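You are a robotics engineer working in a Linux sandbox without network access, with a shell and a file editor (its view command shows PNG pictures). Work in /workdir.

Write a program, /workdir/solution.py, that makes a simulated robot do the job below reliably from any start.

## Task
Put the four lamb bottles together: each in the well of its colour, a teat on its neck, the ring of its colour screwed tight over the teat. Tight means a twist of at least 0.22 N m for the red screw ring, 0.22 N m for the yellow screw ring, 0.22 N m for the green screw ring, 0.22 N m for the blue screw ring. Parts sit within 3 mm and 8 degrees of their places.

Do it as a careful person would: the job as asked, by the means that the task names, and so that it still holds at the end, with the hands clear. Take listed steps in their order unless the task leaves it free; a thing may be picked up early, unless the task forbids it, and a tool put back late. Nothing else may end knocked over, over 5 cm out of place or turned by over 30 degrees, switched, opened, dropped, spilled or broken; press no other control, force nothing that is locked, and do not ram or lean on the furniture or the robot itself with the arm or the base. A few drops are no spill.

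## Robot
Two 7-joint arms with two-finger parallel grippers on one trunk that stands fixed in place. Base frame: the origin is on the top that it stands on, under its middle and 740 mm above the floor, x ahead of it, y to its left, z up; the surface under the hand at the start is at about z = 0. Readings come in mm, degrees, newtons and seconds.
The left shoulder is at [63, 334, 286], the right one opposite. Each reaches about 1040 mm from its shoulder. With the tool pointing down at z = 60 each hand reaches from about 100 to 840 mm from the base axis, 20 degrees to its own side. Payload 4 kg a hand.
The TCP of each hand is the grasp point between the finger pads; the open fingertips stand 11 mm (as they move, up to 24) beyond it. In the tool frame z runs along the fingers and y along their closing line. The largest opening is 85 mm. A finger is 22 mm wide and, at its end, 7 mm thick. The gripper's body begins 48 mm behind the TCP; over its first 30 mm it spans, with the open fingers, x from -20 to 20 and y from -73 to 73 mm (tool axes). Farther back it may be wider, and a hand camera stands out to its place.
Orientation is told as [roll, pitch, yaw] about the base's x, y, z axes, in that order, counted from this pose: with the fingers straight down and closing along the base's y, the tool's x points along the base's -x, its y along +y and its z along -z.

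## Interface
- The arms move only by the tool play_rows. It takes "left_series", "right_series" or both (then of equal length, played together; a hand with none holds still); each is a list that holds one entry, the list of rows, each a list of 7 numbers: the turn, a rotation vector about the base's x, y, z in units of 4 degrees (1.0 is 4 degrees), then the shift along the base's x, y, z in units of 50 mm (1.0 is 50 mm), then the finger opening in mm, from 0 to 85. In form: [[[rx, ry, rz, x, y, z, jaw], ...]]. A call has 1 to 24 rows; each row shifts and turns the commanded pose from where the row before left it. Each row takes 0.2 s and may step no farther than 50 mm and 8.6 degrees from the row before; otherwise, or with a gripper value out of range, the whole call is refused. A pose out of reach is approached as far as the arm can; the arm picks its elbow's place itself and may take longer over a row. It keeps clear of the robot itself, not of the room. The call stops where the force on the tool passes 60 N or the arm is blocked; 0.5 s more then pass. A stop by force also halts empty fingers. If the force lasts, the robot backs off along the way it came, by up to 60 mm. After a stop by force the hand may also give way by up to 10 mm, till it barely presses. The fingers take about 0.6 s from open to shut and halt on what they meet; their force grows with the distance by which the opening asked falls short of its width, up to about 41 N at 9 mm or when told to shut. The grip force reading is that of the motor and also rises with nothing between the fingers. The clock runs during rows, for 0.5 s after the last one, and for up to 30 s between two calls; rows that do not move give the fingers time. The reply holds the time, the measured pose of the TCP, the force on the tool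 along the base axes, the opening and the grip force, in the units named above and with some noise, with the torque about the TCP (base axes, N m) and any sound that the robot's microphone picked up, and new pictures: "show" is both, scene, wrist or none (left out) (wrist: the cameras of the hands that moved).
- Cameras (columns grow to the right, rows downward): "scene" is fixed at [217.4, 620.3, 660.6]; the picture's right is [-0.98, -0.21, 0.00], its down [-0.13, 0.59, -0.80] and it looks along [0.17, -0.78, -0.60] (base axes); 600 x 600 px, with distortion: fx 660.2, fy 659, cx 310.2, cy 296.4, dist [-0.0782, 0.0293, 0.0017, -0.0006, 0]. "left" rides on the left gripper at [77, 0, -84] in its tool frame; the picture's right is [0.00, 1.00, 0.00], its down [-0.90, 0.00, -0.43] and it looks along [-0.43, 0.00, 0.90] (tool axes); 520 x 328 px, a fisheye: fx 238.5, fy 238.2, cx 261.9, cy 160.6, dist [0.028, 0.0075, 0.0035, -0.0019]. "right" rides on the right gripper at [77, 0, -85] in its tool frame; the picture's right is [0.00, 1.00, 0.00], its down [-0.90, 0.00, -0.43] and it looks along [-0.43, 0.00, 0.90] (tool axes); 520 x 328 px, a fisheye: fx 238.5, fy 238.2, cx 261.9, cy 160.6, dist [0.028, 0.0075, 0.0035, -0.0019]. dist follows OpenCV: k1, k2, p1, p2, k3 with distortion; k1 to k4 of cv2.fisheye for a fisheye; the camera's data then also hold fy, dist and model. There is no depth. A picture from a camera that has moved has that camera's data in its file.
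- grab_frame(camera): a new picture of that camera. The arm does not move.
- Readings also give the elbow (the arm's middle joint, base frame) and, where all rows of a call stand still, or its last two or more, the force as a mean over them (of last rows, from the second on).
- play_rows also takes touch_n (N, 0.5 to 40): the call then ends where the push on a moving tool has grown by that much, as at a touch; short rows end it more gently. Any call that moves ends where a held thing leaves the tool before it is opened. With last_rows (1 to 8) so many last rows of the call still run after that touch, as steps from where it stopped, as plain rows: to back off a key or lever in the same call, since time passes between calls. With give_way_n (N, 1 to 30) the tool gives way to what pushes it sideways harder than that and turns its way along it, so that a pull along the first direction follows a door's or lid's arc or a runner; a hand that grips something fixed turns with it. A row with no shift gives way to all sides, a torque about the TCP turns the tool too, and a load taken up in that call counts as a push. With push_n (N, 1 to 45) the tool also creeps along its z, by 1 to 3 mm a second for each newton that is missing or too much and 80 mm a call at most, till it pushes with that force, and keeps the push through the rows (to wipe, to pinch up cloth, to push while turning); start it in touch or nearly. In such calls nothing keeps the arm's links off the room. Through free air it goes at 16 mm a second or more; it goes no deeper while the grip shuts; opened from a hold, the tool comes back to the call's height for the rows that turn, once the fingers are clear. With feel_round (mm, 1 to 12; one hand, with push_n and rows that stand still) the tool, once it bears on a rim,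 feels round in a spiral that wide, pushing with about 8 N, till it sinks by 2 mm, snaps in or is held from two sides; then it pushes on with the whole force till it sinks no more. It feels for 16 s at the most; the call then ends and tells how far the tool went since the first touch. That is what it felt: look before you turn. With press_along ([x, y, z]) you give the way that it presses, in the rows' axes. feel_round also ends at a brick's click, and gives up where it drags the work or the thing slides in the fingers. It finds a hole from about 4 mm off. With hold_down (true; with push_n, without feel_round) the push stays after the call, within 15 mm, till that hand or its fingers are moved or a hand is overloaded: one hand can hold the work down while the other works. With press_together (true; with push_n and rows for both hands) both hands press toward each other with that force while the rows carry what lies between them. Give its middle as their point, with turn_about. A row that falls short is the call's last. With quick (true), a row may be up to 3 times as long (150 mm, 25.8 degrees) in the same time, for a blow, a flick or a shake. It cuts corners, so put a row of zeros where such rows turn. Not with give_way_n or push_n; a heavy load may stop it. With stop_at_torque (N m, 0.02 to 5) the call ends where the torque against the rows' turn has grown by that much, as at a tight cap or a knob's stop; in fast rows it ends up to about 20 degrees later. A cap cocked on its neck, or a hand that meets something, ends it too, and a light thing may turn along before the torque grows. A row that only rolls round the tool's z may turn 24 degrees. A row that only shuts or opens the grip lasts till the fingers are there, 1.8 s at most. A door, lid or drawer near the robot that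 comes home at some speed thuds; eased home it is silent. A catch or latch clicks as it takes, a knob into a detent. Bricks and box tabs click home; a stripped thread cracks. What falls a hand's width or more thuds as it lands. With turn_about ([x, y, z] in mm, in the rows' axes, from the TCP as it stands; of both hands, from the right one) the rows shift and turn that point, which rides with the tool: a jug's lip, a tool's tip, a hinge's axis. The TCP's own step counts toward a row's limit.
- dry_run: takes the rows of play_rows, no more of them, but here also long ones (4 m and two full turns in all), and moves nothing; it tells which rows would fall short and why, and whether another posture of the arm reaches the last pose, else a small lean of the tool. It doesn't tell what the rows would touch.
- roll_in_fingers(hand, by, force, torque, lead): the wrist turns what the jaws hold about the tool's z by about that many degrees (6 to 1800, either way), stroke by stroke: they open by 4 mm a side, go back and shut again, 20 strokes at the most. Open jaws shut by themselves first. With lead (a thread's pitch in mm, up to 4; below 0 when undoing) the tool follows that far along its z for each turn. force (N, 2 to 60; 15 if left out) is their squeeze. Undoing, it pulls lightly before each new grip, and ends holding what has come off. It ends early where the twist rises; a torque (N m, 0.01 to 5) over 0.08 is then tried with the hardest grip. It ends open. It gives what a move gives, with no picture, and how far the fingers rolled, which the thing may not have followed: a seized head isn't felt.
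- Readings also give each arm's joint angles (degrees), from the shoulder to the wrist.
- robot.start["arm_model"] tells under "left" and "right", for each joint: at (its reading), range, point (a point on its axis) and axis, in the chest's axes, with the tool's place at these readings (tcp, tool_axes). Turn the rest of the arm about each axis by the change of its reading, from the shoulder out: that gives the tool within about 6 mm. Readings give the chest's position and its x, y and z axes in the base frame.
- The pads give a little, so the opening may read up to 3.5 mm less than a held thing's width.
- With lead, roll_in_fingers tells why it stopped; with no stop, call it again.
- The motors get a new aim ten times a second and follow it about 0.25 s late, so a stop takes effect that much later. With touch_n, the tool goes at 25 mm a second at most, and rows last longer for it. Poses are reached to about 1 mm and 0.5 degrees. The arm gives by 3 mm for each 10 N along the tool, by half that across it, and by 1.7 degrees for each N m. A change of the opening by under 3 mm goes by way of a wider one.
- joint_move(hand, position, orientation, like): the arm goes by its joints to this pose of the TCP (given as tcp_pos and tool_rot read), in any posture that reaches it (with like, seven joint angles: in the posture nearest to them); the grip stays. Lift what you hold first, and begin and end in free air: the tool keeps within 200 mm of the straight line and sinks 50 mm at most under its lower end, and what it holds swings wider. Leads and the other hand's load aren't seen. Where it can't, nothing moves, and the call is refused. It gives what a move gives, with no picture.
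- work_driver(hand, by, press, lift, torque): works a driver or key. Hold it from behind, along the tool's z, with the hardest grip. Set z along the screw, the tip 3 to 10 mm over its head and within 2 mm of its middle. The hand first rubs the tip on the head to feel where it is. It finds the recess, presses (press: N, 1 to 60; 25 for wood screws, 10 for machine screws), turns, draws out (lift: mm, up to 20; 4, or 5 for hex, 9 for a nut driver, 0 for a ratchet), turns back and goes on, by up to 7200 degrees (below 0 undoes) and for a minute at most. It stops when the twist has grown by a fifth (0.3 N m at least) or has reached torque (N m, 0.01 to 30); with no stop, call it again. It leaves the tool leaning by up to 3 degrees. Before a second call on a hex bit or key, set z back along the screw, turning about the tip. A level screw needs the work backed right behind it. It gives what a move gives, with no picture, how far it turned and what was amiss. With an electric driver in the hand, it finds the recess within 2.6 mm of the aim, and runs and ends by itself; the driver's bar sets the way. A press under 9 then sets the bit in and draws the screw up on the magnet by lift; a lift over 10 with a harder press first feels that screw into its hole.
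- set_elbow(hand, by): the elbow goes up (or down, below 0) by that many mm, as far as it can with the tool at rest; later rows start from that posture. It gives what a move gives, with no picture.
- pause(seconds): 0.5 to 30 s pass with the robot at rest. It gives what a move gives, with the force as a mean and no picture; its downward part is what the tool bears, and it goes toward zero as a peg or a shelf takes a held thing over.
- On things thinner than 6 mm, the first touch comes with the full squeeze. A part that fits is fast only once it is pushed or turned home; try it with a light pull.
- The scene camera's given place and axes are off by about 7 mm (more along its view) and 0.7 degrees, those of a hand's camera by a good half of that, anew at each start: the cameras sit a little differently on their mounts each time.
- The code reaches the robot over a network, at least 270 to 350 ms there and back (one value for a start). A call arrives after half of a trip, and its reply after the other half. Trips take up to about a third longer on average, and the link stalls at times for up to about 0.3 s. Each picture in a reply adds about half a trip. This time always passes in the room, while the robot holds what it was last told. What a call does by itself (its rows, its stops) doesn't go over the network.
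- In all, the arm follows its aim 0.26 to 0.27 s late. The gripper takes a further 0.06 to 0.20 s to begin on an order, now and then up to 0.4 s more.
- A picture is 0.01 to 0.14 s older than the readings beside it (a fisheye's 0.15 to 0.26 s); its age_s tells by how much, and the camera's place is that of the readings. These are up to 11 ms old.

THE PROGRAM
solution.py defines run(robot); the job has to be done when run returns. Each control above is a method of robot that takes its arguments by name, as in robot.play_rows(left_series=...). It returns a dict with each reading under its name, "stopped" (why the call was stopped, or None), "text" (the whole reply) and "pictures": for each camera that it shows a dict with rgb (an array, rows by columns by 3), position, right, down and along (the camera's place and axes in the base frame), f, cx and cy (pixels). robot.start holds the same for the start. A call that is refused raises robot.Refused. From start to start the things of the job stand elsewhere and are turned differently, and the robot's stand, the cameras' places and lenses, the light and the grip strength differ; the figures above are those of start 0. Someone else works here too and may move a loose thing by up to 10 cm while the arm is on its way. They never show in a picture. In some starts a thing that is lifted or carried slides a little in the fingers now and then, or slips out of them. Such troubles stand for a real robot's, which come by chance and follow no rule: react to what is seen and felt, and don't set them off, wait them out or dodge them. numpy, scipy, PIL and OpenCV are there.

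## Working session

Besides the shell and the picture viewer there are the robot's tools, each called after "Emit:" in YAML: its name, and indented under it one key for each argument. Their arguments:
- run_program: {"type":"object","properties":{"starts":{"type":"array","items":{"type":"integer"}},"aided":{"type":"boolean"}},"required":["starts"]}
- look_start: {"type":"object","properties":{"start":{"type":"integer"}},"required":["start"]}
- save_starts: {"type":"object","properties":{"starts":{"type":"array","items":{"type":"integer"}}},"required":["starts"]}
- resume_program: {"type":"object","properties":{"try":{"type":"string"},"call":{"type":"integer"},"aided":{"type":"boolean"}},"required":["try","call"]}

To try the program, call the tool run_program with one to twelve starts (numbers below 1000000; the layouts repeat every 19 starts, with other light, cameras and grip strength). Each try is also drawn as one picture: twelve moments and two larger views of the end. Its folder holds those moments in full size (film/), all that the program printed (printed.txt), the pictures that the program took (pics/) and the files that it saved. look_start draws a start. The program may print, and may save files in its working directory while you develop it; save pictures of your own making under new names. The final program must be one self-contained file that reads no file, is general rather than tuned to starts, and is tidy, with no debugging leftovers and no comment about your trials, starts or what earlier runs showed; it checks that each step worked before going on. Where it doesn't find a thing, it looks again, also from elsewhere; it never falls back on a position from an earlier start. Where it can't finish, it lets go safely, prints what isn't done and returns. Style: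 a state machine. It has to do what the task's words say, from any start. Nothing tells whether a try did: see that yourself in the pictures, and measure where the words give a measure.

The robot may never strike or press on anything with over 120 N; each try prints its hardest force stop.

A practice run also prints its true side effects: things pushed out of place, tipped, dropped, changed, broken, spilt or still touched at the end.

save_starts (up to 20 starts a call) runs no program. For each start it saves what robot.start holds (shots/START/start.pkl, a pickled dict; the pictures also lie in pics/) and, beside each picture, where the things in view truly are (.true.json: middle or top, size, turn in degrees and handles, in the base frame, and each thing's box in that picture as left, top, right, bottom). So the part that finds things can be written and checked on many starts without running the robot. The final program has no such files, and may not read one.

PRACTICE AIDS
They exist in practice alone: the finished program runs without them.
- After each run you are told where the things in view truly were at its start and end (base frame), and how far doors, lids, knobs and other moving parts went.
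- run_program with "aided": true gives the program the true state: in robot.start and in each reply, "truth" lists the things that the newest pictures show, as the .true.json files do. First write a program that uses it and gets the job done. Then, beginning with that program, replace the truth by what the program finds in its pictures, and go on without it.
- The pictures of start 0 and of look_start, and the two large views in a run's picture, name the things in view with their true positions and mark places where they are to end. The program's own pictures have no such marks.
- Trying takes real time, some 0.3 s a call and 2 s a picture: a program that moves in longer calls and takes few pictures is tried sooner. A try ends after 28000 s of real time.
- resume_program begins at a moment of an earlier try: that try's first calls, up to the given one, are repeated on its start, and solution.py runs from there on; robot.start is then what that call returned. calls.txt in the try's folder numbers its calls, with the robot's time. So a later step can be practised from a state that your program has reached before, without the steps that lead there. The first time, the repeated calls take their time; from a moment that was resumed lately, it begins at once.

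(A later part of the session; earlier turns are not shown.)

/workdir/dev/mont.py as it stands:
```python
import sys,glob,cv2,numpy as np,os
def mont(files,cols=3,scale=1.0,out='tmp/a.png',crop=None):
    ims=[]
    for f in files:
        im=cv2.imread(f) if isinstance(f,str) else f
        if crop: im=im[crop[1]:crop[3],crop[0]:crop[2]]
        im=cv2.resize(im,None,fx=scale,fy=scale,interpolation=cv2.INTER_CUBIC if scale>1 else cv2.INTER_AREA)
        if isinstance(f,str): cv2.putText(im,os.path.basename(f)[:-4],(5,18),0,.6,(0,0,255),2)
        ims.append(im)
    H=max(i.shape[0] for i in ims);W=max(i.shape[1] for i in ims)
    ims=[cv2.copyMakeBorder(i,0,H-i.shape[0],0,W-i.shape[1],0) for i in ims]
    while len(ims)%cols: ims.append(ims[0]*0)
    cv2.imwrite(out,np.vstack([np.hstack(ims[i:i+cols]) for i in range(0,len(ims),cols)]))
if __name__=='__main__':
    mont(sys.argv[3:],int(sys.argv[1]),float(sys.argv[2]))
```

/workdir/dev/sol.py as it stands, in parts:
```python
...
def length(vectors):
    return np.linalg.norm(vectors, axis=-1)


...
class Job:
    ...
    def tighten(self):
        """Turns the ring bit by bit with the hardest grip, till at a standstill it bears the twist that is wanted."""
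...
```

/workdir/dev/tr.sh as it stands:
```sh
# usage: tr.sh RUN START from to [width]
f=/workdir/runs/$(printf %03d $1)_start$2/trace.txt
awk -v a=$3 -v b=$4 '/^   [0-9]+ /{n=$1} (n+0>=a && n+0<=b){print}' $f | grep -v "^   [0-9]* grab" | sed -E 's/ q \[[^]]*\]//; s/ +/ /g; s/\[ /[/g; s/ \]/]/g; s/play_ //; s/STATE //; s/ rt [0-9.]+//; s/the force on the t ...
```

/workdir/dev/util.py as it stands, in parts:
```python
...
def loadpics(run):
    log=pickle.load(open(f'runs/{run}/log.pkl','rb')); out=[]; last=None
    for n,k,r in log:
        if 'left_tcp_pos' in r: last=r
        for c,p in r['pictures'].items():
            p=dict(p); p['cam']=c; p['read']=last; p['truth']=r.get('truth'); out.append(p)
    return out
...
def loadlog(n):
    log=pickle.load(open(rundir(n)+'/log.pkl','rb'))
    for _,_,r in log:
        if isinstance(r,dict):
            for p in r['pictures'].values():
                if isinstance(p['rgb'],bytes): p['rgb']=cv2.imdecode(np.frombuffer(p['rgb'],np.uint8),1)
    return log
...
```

```bash
cd /workdir; grep -E "STATE (approach|search|set_down|recover|release|inspect)|SETBACK|loose|seated|rack" runs/011_start2/trace.txt | cut -c1-420 | uniq -c | sed -E 's/ +/ /g' | head -60; echo; sh dev/tr.sh 11 2 50 95 150
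```

```text
 1 STATE locate_rack 
 1 rack [ 265. -304.7] -89.86551337847335 [[-1.21, -0.96, -7.16, 0.16, 0.09, -0.24], [1.26, 0.6, -7.78, -0.55, 0.25, -0.16]] [array([ 513.1, -338.1, -86.1]), array([550.2, 473. , -89.4])]
 1 loose red ring [229. -29.7 20.4] tilt 90 q 0.32; rubber teat [ 429.2 -475.6 -0. ] tilt 0 q 0.90; rubber teat [ 341. -510.5 0. ] tilt 0 q 0.95; yellow ring [ 234.9 -628.2 -0. ] tilt 0 q 0.73; green ring [ 369.1 -632.1 -0. ] tilt 0 q 0.85; rubber teat [ 96.2 -454.3 0. ] tilt 0 q 0.39; blue ring [ 96.4 -747.6 -0. ] tilt 0 q 0.54; green bottle [437.6 -95. 0. ] tilt 0 q 0.65; red ring [ 86.4 -610.
 1 STATE search 
 1 loose red ring [229. -29.7 20.4] tilt 90 q 0.32; rubber teat [ 429.2 -475.6 -0. ] tilt 0 q 0.90; rubber teat [ 341. -510.5 0. ] tilt 0 q 0.95; yellow ring [ 234.9 -628.2 -0. ] tilt 0 q 0.73; green ring [ 369.1 -632.1 -0. ] tilt 0 q 0.85; rubber teat [ 96.2 -454.3 0. ] tilt 0 q 0.39; blue ring [ 96.4 -747.6 -0. ] tilt 0 q 0.54; green bottle [437.6 -95. 0. ] tilt 0 q 0.65; red ring [ 86.4 -610.
 1 STATE search 
 1 loose red ring [229. -29.7 20.4] tilt 90 q 0.32; rubber teat [ 429.2 -475.6 -0. ] tilt 0 q 0.90; rubber teat [ 341. -510.5 0. ] tilt 0 q 0.95; yellow ring [ 234.9 -628.2 -0. ] tilt 0 q 0.73; green ring [ 369.1 -632.1 -0. ] tilt 0 q 0.85; rubber teat [ 96.2 -454.3 0. ] tilt 0 q 0.39; blue ring [ 96.4 -747.6 -0. ] tilt 0 q 0.54; green bottle [437.6 -95. 0. ] tilt 0 q 0.65; red ring [ 86.4 -610.
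 1 STATE search 
 1 loose red ring [229. -29.7 20.4] tilt 90 q 0.32; rubber teat [ 429.2 -475.6 -0. ] tilt 0 q 0.90; rubber teat [ 341. -510.5 0. ] tilt 0 q 0.95; yellow ring [ 234.9 -628.2 -0. ] tilt 0 q 0.73; green ring [ 369.1 -632.1 -0. ] tilt 0 q 0.85; rubber teat [ 96.2 -454.3 0. ] tilt 0 q 0.39; blue ring [ 96.4 -747.6 -0. ] tilt 0 q 0.54; green bottle [437.6 -95. 0. ] tilt 0 q 0.65; red ring [ 86.4 -610.
 1 STATE search 
 1 loose red ring [229. -29.7 20.4] tilt 90 q 0.32; rubber teat [ 429.2 -475.6 -0. ] tilt 0 q 0.90; rubber teat [ 341. -510.5 0. ] tilt 0 q 0.95; yellow ring [ 234.9 -628.2 -0. ] tilt 0 q 0.73; green ring [ 369.1 -632.1 -0. ] tilt 0 q 0.85; rubber teat [ 96.2 -454.3 0. ] tilt 0 q 0.39; blue ring [ 96.3 -746.5 -0. ] tilt 0 q 0.80; green bottle [437.6 -95. 0. ] tilt 0 q 0.65; red ring [ 85.5 -609.
 1 STATE search 
 1 loose red ring [229. -29.7 20.4] tilt 90 q 0.32; rubber teat [ 429.2 -475.6 -0. ] tilt 0 q 0.90; rubber teat [ 341. -510.5 0. ] tilt 0 q 0.95; yellow ring [ 234.9 -628.2 -0. ] tilt 0 q 0.73; green ring [ 369.1 -632.1 -0. ] tilt 0 q 0.85; rubber teat [ 96.2 -454.3 0. ] tilt 0 q 0.39; blue ring [ 96.3 -746.5 -0. ] tilt 0 q 0.80; green bottle [437.6 -95. 0. ] tilt 0 q 0.65; red ring [ 85.5 -609.
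 1 STATE search 
 1 loose red ring [229. -29.7 20.4] tilt 90 q 0.32; rubber teat [ 429.2 -475.6 -0. ] tilt 0 q 0.90; rubber teat [ 341. -510.5 0. ] tilt 0 q 0.95; yellow ring [ 234.9 -628.2 -0. ] tilt 0 q 0.73; green ring [ 369.1 -632.1 -0. ] tilt 0 q 0.85; rubber teat [ 96.2 -454.3 0. ] tilt 0 q 0.39; blue ring [ 96.3 -746.5 -0. ] tilt 0 q 0.80; green bottle [437.6 -95. 0. ] tilt 0 q 0.65; red ring [ 85.5 -609.
 1 STATE search 
 1 loose red ring [229. -29.7 20.4] tilt 90 q 0.32; rubber teat [ 429.2 -475.6 -0. ] tilt 0 q 0.90; rubber teat [ 341. -510.5 0. ] tilt 0 q 0.95; yellow ring [ 234.9 -628.2 -0. ] tilt 0 q 0.73; green ring [ 369.1 -632.1 -0. ] tilt 0 q 0.85; rubber teat [ 96.2 -454.3 0. ] tilt 0 q 0.39; blue ring [ 96.3 -746.5 -0. ] tilt 0 q 0.80; green bottle [437.6 -95. 0. ] tilt 0 q 0.65; red ring [ 85.5 -609.
 1 STATE search 
 1 loose red ring [229. -29.7 20.4] tilt 90 q 0.32; rubber teat [ 429.2 -475.6 -0. ] tilt 0 q 0.90; rubber teat [ 341. -510.5 0. ] tilt 0 q 0.95; yellow ring [ 234.9 -628.2 -0. ] tilt 0 q 0.73; green ring [ 369.1 -632.1 -0. ] tilt 0 q 0.85; rubber teat [ 96.2 -454.3 0. ] tilt 0 q 0.39; blue ring [ 96.3 -746.5 -0. ] tilt 0 q 0.80; green bottle [437.6 -95. 0. ] tilt 0 q 0.65; red ring [ 85.5 -609.
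 1 STATE search 
 1 loose red ring [229. -29.7 20.4] tilt 90 q 0.32; rubber teat [ 429.2 -475.6 -0. ] tilt 0 q 0.90; rubber teat [ 341. -510.5 0. ] tilt 0 q 0.95; yellow ring [ 234.9 -628.2 -0. ] tilt 0 q 0.73; green ring [ 369.1 -632.1 -0. ] tilt 0 q 0.85; rubber teat [ 96.2 -454.3 0. ] tilt 0 q 0.39; blue ring [ 96.3 -746.5 -0. ] tilt 0 q 0.80; green bottle [437.6 -95. 0. ] tilt 0 q 0.65; red ring [ 85.5 -609.
 1 STATE search 
 1 loose red ring [229. -29.7 20.4] tilt 90 q 0.32; rubber teat [ 429.2 -475.6 -0. ] tilt 0 q 0.90; rubber teat [ 341. -510.5 0. ] tilt 0 q 0.95; yellow ring [ 234.9 -628.2 -0. ] tilt 0 q 0.73; green ring [ 369.1 -632.1 -0. ] tilt 0 q 0.85; rubber teat [ 96.2 -454.3 0. ] tilt 0 q 0.39; blue ring [ 96.3 -746.5 -0. ] tilt 0 q 0.80; green bottle [437.6 -95. 0. ] tilt 0 q 0.65; red ring [ 85.5 -609.
 1 STATE search 
 1 loose red ring [229. -29.7 20.4] tilt 90 q 0.32; rubber teat [ 429.2 -475.6 -0. ] tilt 0 q 0.90; rubber teat [ 341. -510.5 0. ] tilt 0 q 0.95; yellow ring [ 234.9 -628.2 -0. ] tilt 0 q 0.73; green ring [ 369.1 -632.1 -0. ] tilt 0 q 0.85; rubber teat [ 96.2 -454.3 0. ] tilt 0 q 0.39; blue ring [ 96.3 -746.5 -0. ] tilt 0 q 0.80; green bottle [437.6 -95. 0. ] tilt 0 q 0.65; red ring [ 85.5 -609.
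 1 STATE search 
 1 loose red ring [229. -29.7 20.4] tilt 90 q 0.32; rubber teat [ 429.2 -475.6 -0. ] tilt 0 q 0.90; rubber teat [ 341. -510.5 0. ] tilt 0 q 0.95; yellow ring [ 234.9 -628.2 -0. ] tilt 0 q 0.73; green ring [ 369.1 -632.1 -0. ] tilt 0 q 0.85; rubber teat [ 96.2 -454.3 0. ] tilt 0 q 0.39; blue ring [ 96.3 -746.5 -0. ] tilt 0 q 0.80; green bottle [437.6 -95. 0. ] tilt 0 q 0.65; red ring [ 85.5 -609.
 1 STATE search 
 1 loose red ring [229. -29.7 20.4] tilt 90 q 0.32; rubber teat [ 429.2 -475.6 -0. ] tilt 0 q 0.90; rubber teat [ 341. -510.5 0. ] tilt 0 q 0.95; yellow ring [ 234.9 -628.2 -0. ] tilt 0 q 0.73; green ring [ 369.1 -632.1 -0. ] tilt 0 q 0.85; rubber teat [ 96.2 -454.3 0. ] tilt 0 q 0.39; blue ring [ 96.3 -746.5 -0. ] tilt 0 q 0.80; green bottle [437.6 -95. 0. ] tilt 0 q 0.65; red ring [ 85.5 -609.
 1 STATE approach yellow bottle [380.7 29.9 0. ] tilt 0 q 0.59
 1 STATE set_down 
 1 loose red ring [229. -29.7 20.4] tilt 90 q 0.32; rubber teat [ 429.2 -475.6 -0. ] tilt 0 q 0.90; rubber teat [ 341. -510.5 0. ] tilt 0 q 0.95; yellow ring [ 234.9 -628.2 -0. ] tilt 0 q 0.73; green ring [ 369.1 -632.1 -0. ] tilt 0 q 0.85; rubber teat [ 96.2 -454.3 0. ] tilt 0 q 0.39; blue ring [ 96.3 -746.5 -0. ] tilt 0 q 0.80; green bottle [437. -95.8 0. ] tilt 0 q 0.45; red ring [ 85.5 -609.
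 1 STATE search 
 1 loose red ring [229. -29.7 20.4] tilt 90 q 0.32; rubber teat [ 429.2 -475.6 -0. ] tilt 0 q 0.90; rubber teat [ 341. -510.5 0. ] tilt 0 q 0.95; yellow ring [ 234.9 -628.2 -0. ] tilt 0 q 0.73; green ring [ 369.1 -632.1 -0. ] tilt 0 q 0.85; rubber teat [ 96.2 -454.3 0. ] tilt 0 q 0.39; blue ring [ 96.3 -746.5 -0. ] tilt 0 q 0.80; green bottle [437. -95.8 0. ] tilt 0 q 0.45; red ring [ 85.5 -609.
 1 STATE search 
 1 loose red ring [229. -29.7 20.4] tilt 90 q 0.32; rubber teat [ 429.2 -475.6 -0. ] tilt 0 q 0.90; rubber teat [ 341. -510.5 0. ] tilt 0 q 0.95; yellow ring [ 234.9 -628.2 -0. ] tilt 0 q 0.73; green ring [ 369.1 -632.1 -0. ] tilt 0 q 0.85; rubber teat [ 96.2 -454.3 0. ] tilt 0 q 0.39; blue ring [ 96.3 -746.5 -0. ] tilt 0 q 0.80; green bottle [437. -95.8 0. ] tilt 0 q 0.45; red ring [ 85.5 -609.
 1 STATE search 
 1 loose red ring [229. -29.7 20.4] tilt 90 q 0.32; rubber teat [ 429.2 -475.6 -0. ] tilt 0 q 0.90; rubber teat [ 341. -510.5 0. ] tilt 0 q 0.95; yellow ring [ 234.9 -628.2 -0. ] tilt 0 q 0.73; green ring [ 369.1 -632.1 -0. ] tilt 0 q 0.85; rubber teat [ 96.2 -454.3 0. ] tilt 0 q 0.39; blue ring [ 96.3 -746.5 -0. ] tilt 0 q 0.80; green bottle [437. -95.8 0. ] tilt 0 q 0.45; red ring [ 85.5 -609.
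 1 STATE search 
 1 loose red ring [229. -29.7 20.4] tilt 90 q 0.32; rubber teat [ 429.2 -475.6 -0. ] tilt 0 q 0.90; rubber teat [ 341. -510.5 0. ] tilt 0 q 0.95; yellow ring [ 234.9 -628.2 -0. ] tilt 0 q 0.73; green ring [ 369.1 -632.1 -0. ] tilt 0 q 0.85; rubber teat [ 96.2 -454.3 0. ] tilt 0 q 0.39; blue ring [ 96.3 -746.5 -0. ] tilt 0 q 0.80; green bottle [437. -95.8 0. ] tilt 0 q 0.45; red ring [ 85.5 -609.
 1 STATE search 
 1 loose red ring [229. -29.7 20.4] tilt 90 q 0.32; rubber teat [ 429.2 -475.6 -0. ] tilt 0 q 0.90; rubber teat [ 341. -510.5 0. ] tilt 0 q 0.95; yellow ring [ 234.9 -628.2 -0. ] tilt 0 q 0.73; green ring [ 369.1 -632.1 -0. ] tilt 0 q 0.85; rubber teat [ 96.2 -454.3 0. ] tilt 0 q 0.39; blue ring [ 96.3 -746.5 -0. ] tilt 0 q 0.80; green bottle [437. -95.8 0. ] tilt 0 q 0.45; red ring [ 85.5 -609.
 1 STATE search 
 1 loose red ring [229. -29.7 20.4] tilt 90 q 0.32; rubber teat [ 429.2 -475.6 -0. ] tilt 0 q 0.90; rubber teat [ 341. -510.5 0. ] tilt 0 q 0.95; yellow ring [ 234.9 -628.2 -0. ] tilt 0 q 0.73; green ring [ 369.1 -632.1 -0. ] tilt 0 q 0.85; rubber teat [ 96.2 -454.3 0. ] tilt 0 q 0.39; blue ring [ 96.3 -746.5 -0. ] tilt 0 q 0.80; green bottle [437. -95.8 0. ] tilt 0 q 0.45; red ring [ 85.5 -609.
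 1 STATE search 
 1 loose red ring [229. -29.7 20.4] tilt 90 q 0.32; rubber teat [ 429.2 -475.6 -0. ] tilt 0 q 0.90; rubber teat [ 341. -510.5 0. ] tilt 0 q 0.95; yellow ring [ 234.9 -628.2 -0. ] tilt 0 q 0.73; green ring [ 369.1 -632.1 -0. ] tilt 0 q 0.85; rubber teat [ 96.2 -454.3 0. ] tilt 0 q 0.39; blue ring [ 96.3 -746.5 -0. ] tilt 0 q 0.80; green bottle [437. -95.8 0. ] tilt 0 q 0.45; red ring [ 85.5 -609.
 1 STATE search 
 1 loose red ring [229. -29.7 20.4] tilt 90 q 0.32; rubber teat [ 429.2 -475.6 -0. ] tilt 0 q 0.90; rubber teat [ 341. -510.5 0. ] tilt 0 q 0.95; yellow ring [ 234.9 -628.2 -0. ] tilt 0 q 0.73; green ring [ 369.1 -632.1 -0. ] tilt 0 q 0.85; rubber teat [ 96.2 -454.3 0. ] tilt 0 q 0.39; blue ring [ 96.3 -746.5 -0. ] tilt 0 q 0.80; green bottle [437. -95.8 0. ] tilt 0 q 0.45; red ring [ 85.5 -609.
 1 STATE search 
 1 loose red ring [229. -29.7 20.4] tilt 90 q 0.32; rubber teat [ 429.2 -475.6 -0. ] tilt 0 q 0.90; rubber teat [ 341. -510.5 0. ] tilt 0 q 0.95; yellow ring [ 234.9 -628.2 -0. ] tilt 0 q 0.73; green ring [ 369.1 -632.1 -0. ] tilt 0 q 0.85; rubber teat [ 96.2 -454.3 0. ] tilt 0 q 0.39; blue ring [ 96.3 -746.5 -0. ] tilt 0 q 0.80; green bottle [437. -95.8 0. ] tilt 0 q 0.45; red ring [ 85.5 -609.
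 1 STATE approach red bottle [224.1 -36.7 0. ] tilt 0 q 0.52
 1 SETBACK the right hand fell short: stopped (right hand): the held thing left the tool; the commanded pose is now the measured one
 1 STATE recover 
 1 STATE search 
 1 loose rubber teat [ 429.2 -475.6 -0. ] tilt 0 q 0.90; rubber teat [ 341. -510.5 0. ] tilt 0 q 0.95; yellow ring [ 234.9 -628.2 -0. ] tilt 0 q 0.73; green ring [ 369.1 -632.1 -0. ] tilt 0 q 0.85; rubber teat [ 96.2 -454.3 0. ] tilt 0 q 0.39; blue ring [ 96.3 -746.5 -0. ] tilt 0 q 0.80; green bottle [438.7 -95.6 0. ] tilt 0 q 0.56; red ring [ 85.5 -609.9 -0. ] tilt 0 q 0.82; rubber teat [ 394.1 
 1 STATE approach blue bottle [232.2 52.3 0. ] tilt 0 q 0.59
 1 STATE release 
 1 seated blue bottle [ 264.7 -436.8 10. ] tilt 0 q 0.54 off [-0.7 -0.1 0. ] share 0.82
 1 STATE approach yellow bottle [ 414.2 -195.8 0. ] tilt 0 q 0.51
 1 STATE release 

grip yellow bottle [380.7 28.2 0.] tilt 0 q 0.62
 51 l {'touch_n': 6.0} t 144.8 [380.3 28.9 89.] [-0.3 0. 46.4] [0.4 -0.1 -0.8] Mz 0.03 o 76.2 0.1 
 52 l t 147.0 [380.1 29. 89.2] [-0.3 0. 46.4] [0.3 0.2 -0.4] Mz -0.04 o 51.9 22.0 
 54 l t 149.8 [380.7 27.8 232.7] [-0.3 0. 46.4] [0.2 0.8 -0.5] Mz 0.02 o 51.9 21.4 
 load [-0.3 0. 89.2] slant -0.0 foot [381.2 27.7 143.5]
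carry 
 55 joint l t 153.0 [264.1 -260.3 242.9] [0.1 0.2 0.2] [0. -0.5 -1.1] Mz 0.02 o 51.9 21.6 
seat 
 57 l {'touch_n': 4.0} t 158.4 [264.4 -261.2 148.] [-0.1 -0.2 0.2] [0. 0.7 -0.2] Mz -0.01 o 51.9 21.8 
 58 l {'touch_n': 8.0} t 162.1 [265.4 -262.2 112.7] [0. 0.2 0.2] [0.4 0.5 0.5] Mz -0.01 o 51.9 22.3 { row 14 : TOUCH"}
 59 l t 164.4 [264.4 -261.3 244.7] [0. -0.1 0.1] [0.2 0.7 -1.5] Mz 0.05 o 51.9 21.6 
 load [-0.3 0. 92.] slant -0.0 foot [264.8 -261.3 152.7]
seat 
 61 l {'touch_n': 4.0} t 169.9 [265. -261.6 150.2] [-0.1 -0.1 0.1] [-0.9 0.6 -1.] Mz 0.01 o 51.9 21.4 
 62 l {'touch_n': 8.0} t 173.8 [263.8 -261.8 112.7] [-0.1 -0.1 0.1] [-1.1 0. -0.1] Mz 0.0 o 51.9 21.9 { row 15 : TOUCH"}
 63 l t 176.1 [266.3 -261.6 246.2] [0.3 0.1 0.2] [0.1 0.3 0.1] Mz 0.01 o 51.9 21.6 
 load [-0.3 0. 92.] slant -0.0 foot [266.4 -261.1 154.2]
seat 
 65 l {'touch_n': 4.0} t 181.7 [265.4 -260.8 148.5] [-0.4 -0.2 0.1] [-0.6 -0.7 -0.5] Mz -0.02 o 51.9 22.1 
 66 l {'touch_n': 8.0} t 185.4 [266.3 -262.6 112.8] [0.3 0.4 0.2] [-1.7 0.1 1.] Mz -0.02 o 51.9 21.8 { row 15 : TOUCH"}
 67 l t 187.7 [266.7 -262.4 245.8] [0.2 0. 0.1] [0. 0.4 -1.8] Mz 0.01 o 51.9 21.9 
 load [-0.3 0. 92.] slant -0.0 foot [267. -262.1 153.8]
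seat 
 69 l {'touch_n': 4.0} t 193.3 [263.8 -259.8 147.5] [-0.1 -0.5 0.1] [0. -0.4 -0.1] Mz 0.0 o 51.9 21.7 
 70 l {'touch_n': 8.0} t 197.0 [263.3 -261.7 112.7] [-0.1 0.1 -0.1] [1.8 -0.9 0.6] Mz 0.06 o 51.9 21.5 { row 15 : TOUCH"}
 71 l t 199.3 [260.2 -260. 246.8] [0. 0.3 -0.2] [0.7 0. -0.7] Mz 0.02 o 51.9 21.7 
 load [-0.3 0. 92.] slant -0.0 foot [260. -260. 154.8]
seat 
 73 l {'touch_n': 4.0} t 204.9 [265.8 -261.8 147.9] [-0.3 -0.1 0.2] [-0.8 -0.1 1.1] Mz -0.01 o 51.9 21.7 
 74 l {'touch_n': 8.0} t 208.5 [265.6 -260.3 112.7] [0.1 -0.1 0.3] [-0.4 -0.1 1.4] Mz 0.02 o 51.9 21.4 { row 14 : TOUCH"}
 75 l t 210.8 [264.1 -260.2 246.8] [0.2 -0.2 0.2] [-0.6 -0.4 -0.4] Mz 0.0 o 51.9 22.2 
 load [-0.3 0. 92.] slant -0.0 foot [264.7 -259.9 154.8]
seat 
 77 l {'touch_n': 4.0} t 216.3 [264.9 -262.6 148.4] [0. 0.2 -0.1] [-0.7 1.2 -0.7] Mz -0.04 o 51.9 21.7 
 78 l {'touch_n': 8.0} t 220.2 [265. -262.2 112.5] [0. 0.2 -0.1] [-1. 0.3 0.4] Mz 0.03 o 51.9 21.6 { row 15 : TOUCH"}
 79 l t 222.4 [264.7 -263.4 246.] [0.2 -0.1 0.3] [0.5 -0.2 -0.9] Mz -0.02 o 51.9 22.0 
 load [-0.3 0. 92.] slant -0.0 foot [265.1 -263.1 154.]
seat 
 81 l {'touch_n': 4.0} t 228.0 [267.8 -261.2 149.1] [-0.3 0.2 0.3] [0.5 -0.4 0.2] Mz -0.04 o 51.9 21.5 
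 82 l {'touch_n': 8.0} t 229.7 [267.7 -262.5 149.5] [0.1 -0.2 -0.2] [-1.6 0.4 2.1] Mz 0.04 o 51.9 21.4 { row 4 : TOUCH"}
 83 l t 231.5 [270.5 -261.5 245.3] [0.2 0. 0.3] [-0.3 0. -0.3] Mz 0.01 o 51.9 21.8 
 load [-0.3 0. 92.] slant -0.0 foot [270.8 -261.2 153.3]
seat 
 85 l {'touch_n': 4.0} t 237.5 [258.3 -260.5 154.9] [-0.3 0.2 -0.2] [0.2 0.5 0.5] Mz -0.04 o 51.9 21.7 { row 23 : TOUCH"}
 86 l t 239.4 [260.4 -261.9 246.5] [0. 0. 0.3] [-0.2 0.3 -0.7] Mz 0.01 o 51.9 21.7 
 load [-0.3 0. 92.] slant -0.0 foot [260.7 -261.9 154.5]
seat 
 load [-0.3 0. 92.] slant -0.0 foot [260.7 -261.9 154.5]
set_down 
 88 joint l t 241.9 [414.9 -194.1 236.] [-0.1 -0.1 29.9] [-0.2 0. -0.9] Mz 0.0 o 51.9 22.0 
 90 l {'touch_n': 4.0} t 248.1 [414.4 -195. 123.] [-0.1 0. 29.8] [-0.4 0.1 -0.8] Mz 0.0 o 51.9 21.4 
 91 l {'touch_n': 4.0} t 250.0 [414.6 -195.5 105.] [-0.1 -0.1 29.8] [-0.1 -0.5 0.] Mz 0.04 o 51.9 21.7 { row 5 : TOUCH"}
 92 l t 251.5 [415. -194.5 105.3] [-0.1 0. 29.8] [-1.1 0. -0.6] Mz 0.02 o 76.7 0.0 
 93 l t 253.0 [414.5 -194.8 168.5] [0.1 0.2 30.3] [-0.4 -0.7 -1.4] Mz 0.02 o 76.7 0.0 
 loose red ring [229. -29.7 20.4] tilt 90 q 0.32; rubber teat [429.2 -475.6 -0.] tilt 0 q 0.90; rubber teat [341. -510.5 0.] tilt 0 q 0.95; yellow rin
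choose 
search 
 95 l t 255.3 [414.2 -195.3 168.1] [0.2 0.2 30.3] [-0.1 -0.1 -0.4] Mz -0.01 o 85.2 0.1 
```

```bash
cd /workdir
for s in 9 11; do grep -B4 -A3 SETBACK runs/011_start$s/trace.txt | sed -E 's/ +/ /g' | cut -c1-190; echo; done; grep -E "STATE (approach|search|set_down|recover|inspect)|SETBACK" runs/011_start13/trace.txt | uniq -c | head -12 | cut -c1-150;  grep -o "yellow bottle[^;]*" runs/011_start13/trace.txt | uniq -c; grep -o "red bottle[^;]*" runs/011_start2/trace.txt | uniq -c;  grep -B5 -A3 "green bottle has" runs/011_start2/trace.txt | sed -E 's/ +/ /g' | cut -c1-290; grep -c "STATE search" runs/011*/trace.txt
```

```text
 load [-1.1 0. 89.7] slant -0.0 foot [ 265.8 -149.2 10.2]
STATE release 
 30 play_ l t 92.0 rt 1.7 [ 267.1 -149.5 99.9] [ -0.1 -0.1 -179.9] [-0.4 0. 0.3] Mz 0.01 o 75.9 0.1 q [ 66 41 0 87 0 52 -67] 
 31 play_ l t 93.7 rt 1.5 [ 266.8 -148.3 162. ] [ 0. -0.1 -179.9] [-0.2 0.4 0.5] Mz 0.03 o 75.9 0.0 q [ 66 36 0 83 0 61 -67] 
 SETBACK the left hand fell short: out of reach
STATE recover 
 32 play_ l t 95.2 rt 0.8 [ 267.7 -150. 215.8] [ 0. -0.1 -179.9] [-0.5 0.7 -0.8] Mz 0.0 o 75.9 0.0 q [ 66 33 -1 78 0 69 -67] 
STATE choose 

 49 play_ r {'touch_n': 6.0} t 140.3 rt 1.7 [264.5 340. 88.2] [ 0.1 0.2 -143.7] [-0.3 -0.2 -0.5] Mz 0.0 o 75.9 0.0 q [ 74 68 2 31 -2 81 -36] 
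 50 play_ r t 142.5 rt 1.3 [264.3 340.2 88.8] [ 0. 0.3 -143.7] [ 0.2 -0.5 -0.5] Mz -0.03 o 52.1 38.0 q [ 74 68 2 31 -2 81 -36] 
 51 grab_frame right rt 2.2 
 52 play_ r t 145.1 rt 2.2 [261.6 337.8 176.6] [ 0.1 0.3 -143.7] [ 0. 0.3 -0.9] Mz -0.02 o 52.1 38.3 q [ 74 66 2 20 -2 95 -36] 
 SETBACK the right hand fell short: out of reach
STATE recover 
 53 play_ r t 146.3 rt 0.9 [261.3 338.2 191.9] [ 0.1 0.3 -143.7] [ 0.5 0.2 -0.5] Mz 0.01 o 52.1 37.9 q [ 74 67 2 14 -2 99 -37] 
STATE carry 

      1 STATE approach yellow bottle [413.4  16.2   0. ] tilt 0 q 0.61
      1   SETBACK the right hand fell short: stopped in row 7 (right hand): the held thing left the tool; the commanded pose is now the measured one
      1 STATE recover 
      1 STATE search 
      1 STATE approach red bottle [303.7 232.8   0. ] tilt 0 q 0.56
      1 STATE approach green bottle [283.4 331.1   0. ] tilt 0 q 0.41
      1 STATE approach blue bottle [103.7 185.4  -0. ] tilt 0 q 0.85
      1 STATE approach rubber teat [164.5 -16.   -0. ] tilt 0 q 0.90
      1 STATE approach rubber teat [ 394.6 -414.3   -0. ] tilt 0 q 0.86
      1 STATE approach rubber teat [ 141.1 -185.    -0. ] tilt 0 q 0.91
      1 STATE approach blue ring [ 342.2 -268.7   -0. ] tilt 0 q 0.61
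      1 STATE approach yellow bottle [368.9 -41.3  25.8] tilt 90 q 0.42
      1 yellow bottle [413.4  16.2   0. ] tilt 0 q 0.61 95
      1 yellow bottle [413.4  16.2   0. ] tilt 0 q 0.61
      1 yellow bottle [413.9  16.4   0. ] tilt 0 q 0.70
      1 yellow bottle [407.3  51.5  25.8] tilt 90 q 0.72 194
      1 yellow bottle [368.9 -41.3  25.8] tilt 90 q 0.42
      1 red bottle [224.1 -36.7   0. ] tilt 0 q 0.52 82
      1 red bottle [224.1 -36.7   0. ] tilt 0 q 0.52
      1 red bottle [224.2 -37.1   0. ] tilt 0 q 0.71
      1 red bottle [182.6 -15.6  25.8] tilt 90 q 0.66 209
      1 red bottle [182.6 -15.6  25.8] tilt 90 q 0.66 213
      1 red bottle [182.6 -15.6  25.8] tilt 90 q 0.66 185
      1 red bottle [182.6 -15.6  25.8] tilt 90 q 0.66 184
      1 red bottle [182.6 -15.6  25.8] tilt 90 q 0.66 183
      1 red bottle [182.6 -15.6  25.8] tilt 90 q 0.66 177
      1 red bottle [182.6 -15.6  25.8] tilt 90 q 0.66 175
      1 red bottle [182.6 -15.6  25.8] tilt 90 q 0.66 158
      1 red bottle [182.6 -15.6  25.8] tilt 90 q 0.66 125
      1 red bottle [182.6 -15.6  25.8] tilt 90 q 0.66 103
      1 red bottle [182.6 -15.6  25.8] tilt 90 q 0.66 81
      1 red bottle [182.6 -15.6  25.8] tilt 90 q 0.66 67
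      1 red bottle [182.6 -15.6  25.8] tilt 90 q 0.66 60
      1 red bottle [182.6 -15.6  25.8] tilt 90 q 0.66 59
      1 red bottle [182.6 -15.6  25.8] tilt 90 q 0.66 56
      1 red bottle [182.6 -15.6  25.8] tilt 90 q 0.66 53
      1 red bottle [182.6 -15.6  25.8] tilt 90 q 0.66 51
      1 red bottle [182.6 -15.6  25.8] tilt 90 q 0.66 50
      1 red bottle [182.6 -15.6  25.8] tilt 90 q 0.66 34
      1 red bottle [182.6 -15.6  25.8] tilt 90 q 0.66 32
      1 red bottle [182.6 -15.6  25.8] tilt 90 q 0.66 12
      1 red bottle [183.3 -14.5  25.8] tilt 90 q 0.63 11
      1 red bottle [183.3 -14.5  25.8] tilt 90 q 0.63 9
      1 red bottle [183.3 -14.5  25.8] tilt 90 q 0.63 6
      1 red bottle [183.3 -14.5  25.8] tilt 90 q 0.63 0
 165 grab_frame left rt 1.9 
 166 play_ l {'touch_n': 4.0} t 411.1 rt 5.9 [ 264.9 -347.9 156.7] [-0.1 12.2 89.8] [-0.2 -0.6 0.5] Mz -0.02 o 30.1 21.9 q [71 54 -2 50 -3 65 19] {'stopped': "stopped in row 21 (left hand): the force on the tool changed by as much as was asked; the commanded pose now lies on the row's line
 167 play_ l t 412.8 rt 1.2 [ 263.6 -348.3 243.2] [ 0.1 11.7 89.9] [ 0. -0.3 -0.2] Mz 0.04 o 0.1 17.0 q [71 53 -2 36 -2 80 18] 
 load [-17.2 0. 87.6] slant 11.9 foot [ 263.4 -349.2 153.9]
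STATE seat 
 SETBACK the green bottle has slipped out of the fingers
STATE recover 
 168 play_ l t 414.6 rt 1.0 [ 263.6 -348.5 243.5] [ 0.1 11.7 89.9] [0.8 0.2 0.1] Mz -0.02 o 77.0 0.1 q [71 53 -2 36 -2 80 18] 
STATE choose 
runs/011_start1/trace.txt:0
runs/011_start10/trace.txt:1
runs/011_start11/trace.txt:9
runs/011_start12/trace.txt:0
runs/011_start13/trace.txt:1
runs/011_start17/trace.txt:6
runs/011_start2/trace.txt:47
runs/011_start3/trace.txt:0
runs/011_start5/trace.txt:1
runs/011_start6/trace.txt:3
runs/011_start7/trace.txt:0
runs/011_start9/trace.txt:17
```

```bash
cd /workdir; sh dev/tr.sh 11 2 159 166 170; cat > dev/t12.py <<'P'
from util import *
log=loadlog((11,2))
for i in range(161,169): print(i,[ (t['centre'],t['tilt']) for t in log[i][2]['truth'] if t['name']=='green bottle'])
log9=loadlog((11,9)); print(log9[31][1]); print(log9[31][2]['text'][-300:])
log11=loadlog((11,11)); print(np.sum(log11[52][1]['right_series'][0],0)); print(log11[52][2]['text'][-300:])
ims=[log[i][2]['pictures']['left']['rgb'][:,60:460,::-1] for i in (53,56,165)]
cv2.imwrite('tmp/a.png',np.hstack(ims))
P
python3 dev/t12.py
```

```text
grip green bottle [437.3 -96.3 0.] tilt 0 q 0.61
 160 l {'touch_n': 6.0} t 397.8 [436.5 -94.6 88.7] [-0.1 11.9 104.9] [-0.3 -0.6 0.2] Mz 0.03 o 76.1 0.0 
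 161 l t 399.9 [436.6 -95. 89.3] [-0.1 11.9 104.9] [0.4 0.5 -0.1] Mz -0.03 o 52.0 21.6 
 163 l t 402.7 [436.7 -95.7 234.1] [-0.1 12. 104.8] [0.9 -0.6 0.] Mz -0.03 o 52.0 21.6 
 load [-17.2 0. 87.6] slant 11.9 foot [437.2 -97. 144.8]
carry 
 164 joint l t 405.6 [265.2 -347.5 243.1] [0.1 11.7 90.4] [-0.1 0.1 -1.5] Mz 0.02 o 52.0 21.7 
seat 
 166 l {'touch_n': 4.0} t 411.1 [264.9 -347.9 156.7] [-0.1 12.2 89.8] [-0.2 -0.6 0.5] Mz -0.02 o 30.1 21.9 { row 21 : TOUCH"}
161 [([437.0, -96.0, 64.0], 0)]
162 [([437.0, -96.0, 64.0], 0)]
163 [([437.0, -97.0, 209.0], 0)]
164 [([265.0, -348.0, 218.0], 0)]
165 [([265.0, -348.0, 218.0], 0)]
166 [([265.0, -349.0, 74.0], 0)]
167 [([264.0, -349.0, 74.0], 0)]
168 [([264.0, -349.0, 74.0], 0)]
{'left_series': [[[0.0, 0.0, 0.0, 0.0, 0.0, 0.3332345310947191, 76.0], [0.0, 0.0, 0.0, 0.0, 0.0, 0.3332345310947191, 76.0], [0.0, 0.0, 0.0, 0.0, 0.0, 0.3332345310947191, 76.0], [0.0, 0.0, 0.0, 0.0, 0.0, 0.3332345310947191, 76.0]]]}
_opening: 85.5
right_gripper_force: 0.0
right_joint angles: [-70.5, -7.5, 4.0, 103.6, 0.6, 83.6, -0.3]
right_elbow: [37.6, -281.3, 703.3]
left joints allow a turn about the tool's z of: [290.0, -150.0]
chest position: [-0.1, 0.0, 285.8]
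chest axes: [[1.0, 0.0, 0.0], [0.0, 1.0, 0.0], [0.0, 0.0, 1.0]]
[0.  0.  0.  0.  0.  1.8 0. ]
opening: 52.1
right_gripper_force: 38.3
right_joint angles: [73.5, 65.6, 2.2, 19.6, -1.8, 94.7, -36.4]
right_elbow: [172.2, 35.5, 460.5]
right joints allow a turn about the tool's z of: [140.0, -210.0]
chest position: [-0.1, 0.0, 285.7]
chest axes: [[1.0, 0.0, 0.0], [0.0, 1.0, 0.0], [0.0, 0.0, 1.0]]
```

View /workdir/tmp/a.png

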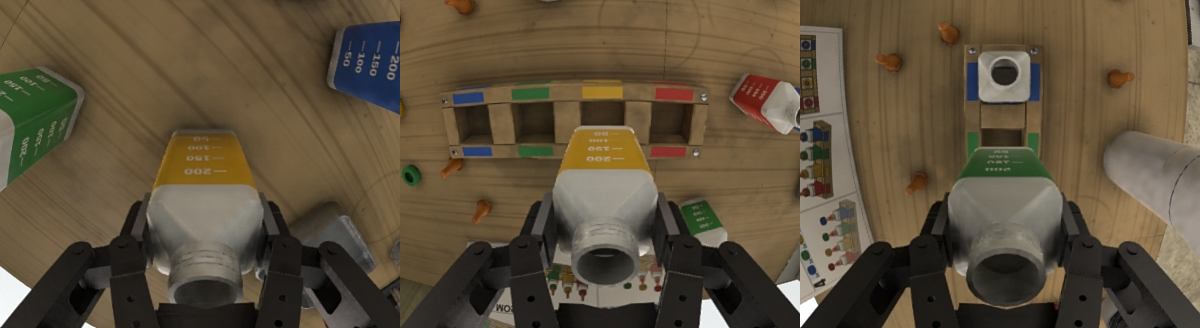

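```bash
cd /workdir
cat > dev/stats.py <<'P'
from util import *
import re,collections
R=sys.argv[1:]
Q=collections.defaultdict(list)
for d in sorted(sum([glob.glob('/workdir/runs/%03d_*'%int(r)) for r in R],[])):
    t=open(d+'/trace.txt').read()
    for k,q in re.findall(r'STATE grip \w+ (\w+) .* q ([\d.]+)',t): Q['grip q',k].append([float(q)])
    for k,z,q,o,s in re.findall(r'seated \w+ (\w+) \[.* ([\d.]+) *\] tilt \d+ q ([\d.]+) off \[(.*)\] share ([\d.]+)',t): Q['seated q off share',k+('T' if k=='ring' and float(z)<129 else '')].append([float(q),*map(float,o.split()),float(s)])
    Q['seats','n'].append([t.count('STATE seat')])
    for b in re.findall(r'STATE tighten(.*?)STATE',t,re.S):
        m=[float(x) for x in re.findall(r'Mz (\S+)',b)]; Q['tighten','n,last'].append([len(m)-2,m[-1]])
for k,v in sorted(Q.items()):
    v=np.array(v); print(k,len(v),'min',v.min(0),'med',np.median(v,0),'max',v.max(0))
P
python3 dev/stats.py 11
cat > dev/t12.py <<'P'
from util import *
for d in sorted(glob.glob('/workdir/runs/011_*')+glob.glob('/workdir/runs/009_*')):
    log=pickle.load(open(d+'/log.pkl','rb')); s=d.split('runs/')[1]; prev=None; err={' bottle':[],'teat':[],'ring':[]}
    for i,(n,k,r) in enumerate(log):
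        if not isinstance(r,dict) or 'left_tcp_pos' not in r: continue
        cur=[t for t in r['truth'] if t['centre'][2]<70 and t['name'].split()[-1] in('bottle','teat','ring')]
        if prev:
            for t in prev:
                same=[u for u in cur if u['name']==t['name']]
                if same and min(length(np.subtract(u['centre'],t['centre'])) for u in same)>5:
                    new=[u for u in same if min(length(np.subtract(u['centre'],p['centre'])) for p in prev if p['name']==t['name'])>5 and length(np.subtract(u['centre'],t['centre']))<120]
                    h=k.get('hand') or ('left' if 'left_series' in k else 'right')
                    if new: print(s,i,n,t['name'],t['centre'],'->',new[0]['centre'],'tcp',r[h+'_tcp_pos'],r[h+'_opening'])
        prev=cur
P
python3 dev/t12.py
```

```text
('grip q', 'bottle') 50 min [0.47] med [0.69] max [0.86]
('grip q', 'ring') 45 min [0.53] med [0.74] max [0.9]
('grip q', 'teat') 44 min [0.72] med [0.89] max [0.95]
('seated q off share', 'bottle') 44 min [ 0.41 -1.3  -2.1   0.    0.74] med [0.55 0.   0.2  0.   0.82] max [0.63 1.7  2.5  0.   0.87]
('seated q off share', 'ring') 44 min [ 0.51 -2.1  -2.2  -3.4   0.69] med [ 0.55 -0.3   0.4  -2.    0.72] max [ 0.75  1.5   1.8  -1.4   0.87]
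('seated q off share', 'ringT') 44 min [ 0.47 -2.4  -1.3  -3.3   0.64] med [ 0.51 -0.55  0.7  -2.3   0.68] max [ 0.56  1.8   1.8  -1.2   0.73]
('seated q off share', 'teat') 44 min [ 0.6  -1.5  -2.1   0.    0.82] med [ 0.82  0.1  -0.05  0.    0.89] max [0.92 2.1  3.1  0.   0.93]
('seats', 'n') 12 min [9] med [12.] max [17]
('tighten', 'n,last') 44 min [4.   0.31] med [6.   0.38] max [15.    0.58]
009_start4 80 joint_move rubber teat [410.0, -141.0, 27.0] -> [417.0, -106.0, 27.0] tcp [410.9, -140.8, 91.1] 38.1
009_start4 82 joint_move rubber teat [417.0, -106.0, 27.0] -> [427.0, -58.0, 27.0] tcp [417.7, -95.9, 91.7] 38.1
011_start1 128 joint_move rubber teat [202.0, -304.0, 27.0] -> [171.0, -341.0, 27.0] tcp [202.0, -302.5, 91.5] 38.5
011_start1 130 joint_move rubber teat [171.0, -341.0, 27.0] -> [155.0, -362.0, 27.0] tcp [203.5, -302.1, 105.9] 38.5
011_start12 201 joint_move yellow screw ring [376.0, -281.0, 9.0] -> [380.0, -234.0, 8.0] tcp [375.7, -282.0, 83.1] 57.9
011_start12 203 joint_move yellow screw ring [380.0, -234.0, 8.0] -> [384.0, -196.0, 9.0] tcp [382.6, -214.0, 84.4] 57.9
011_start13 27 play_rows yellow bottle [414.0, 17.0, 64.0] -> [383.0, -8.0, 26.0] tcp [414.5, 16.5, 232.9] 0.0
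```

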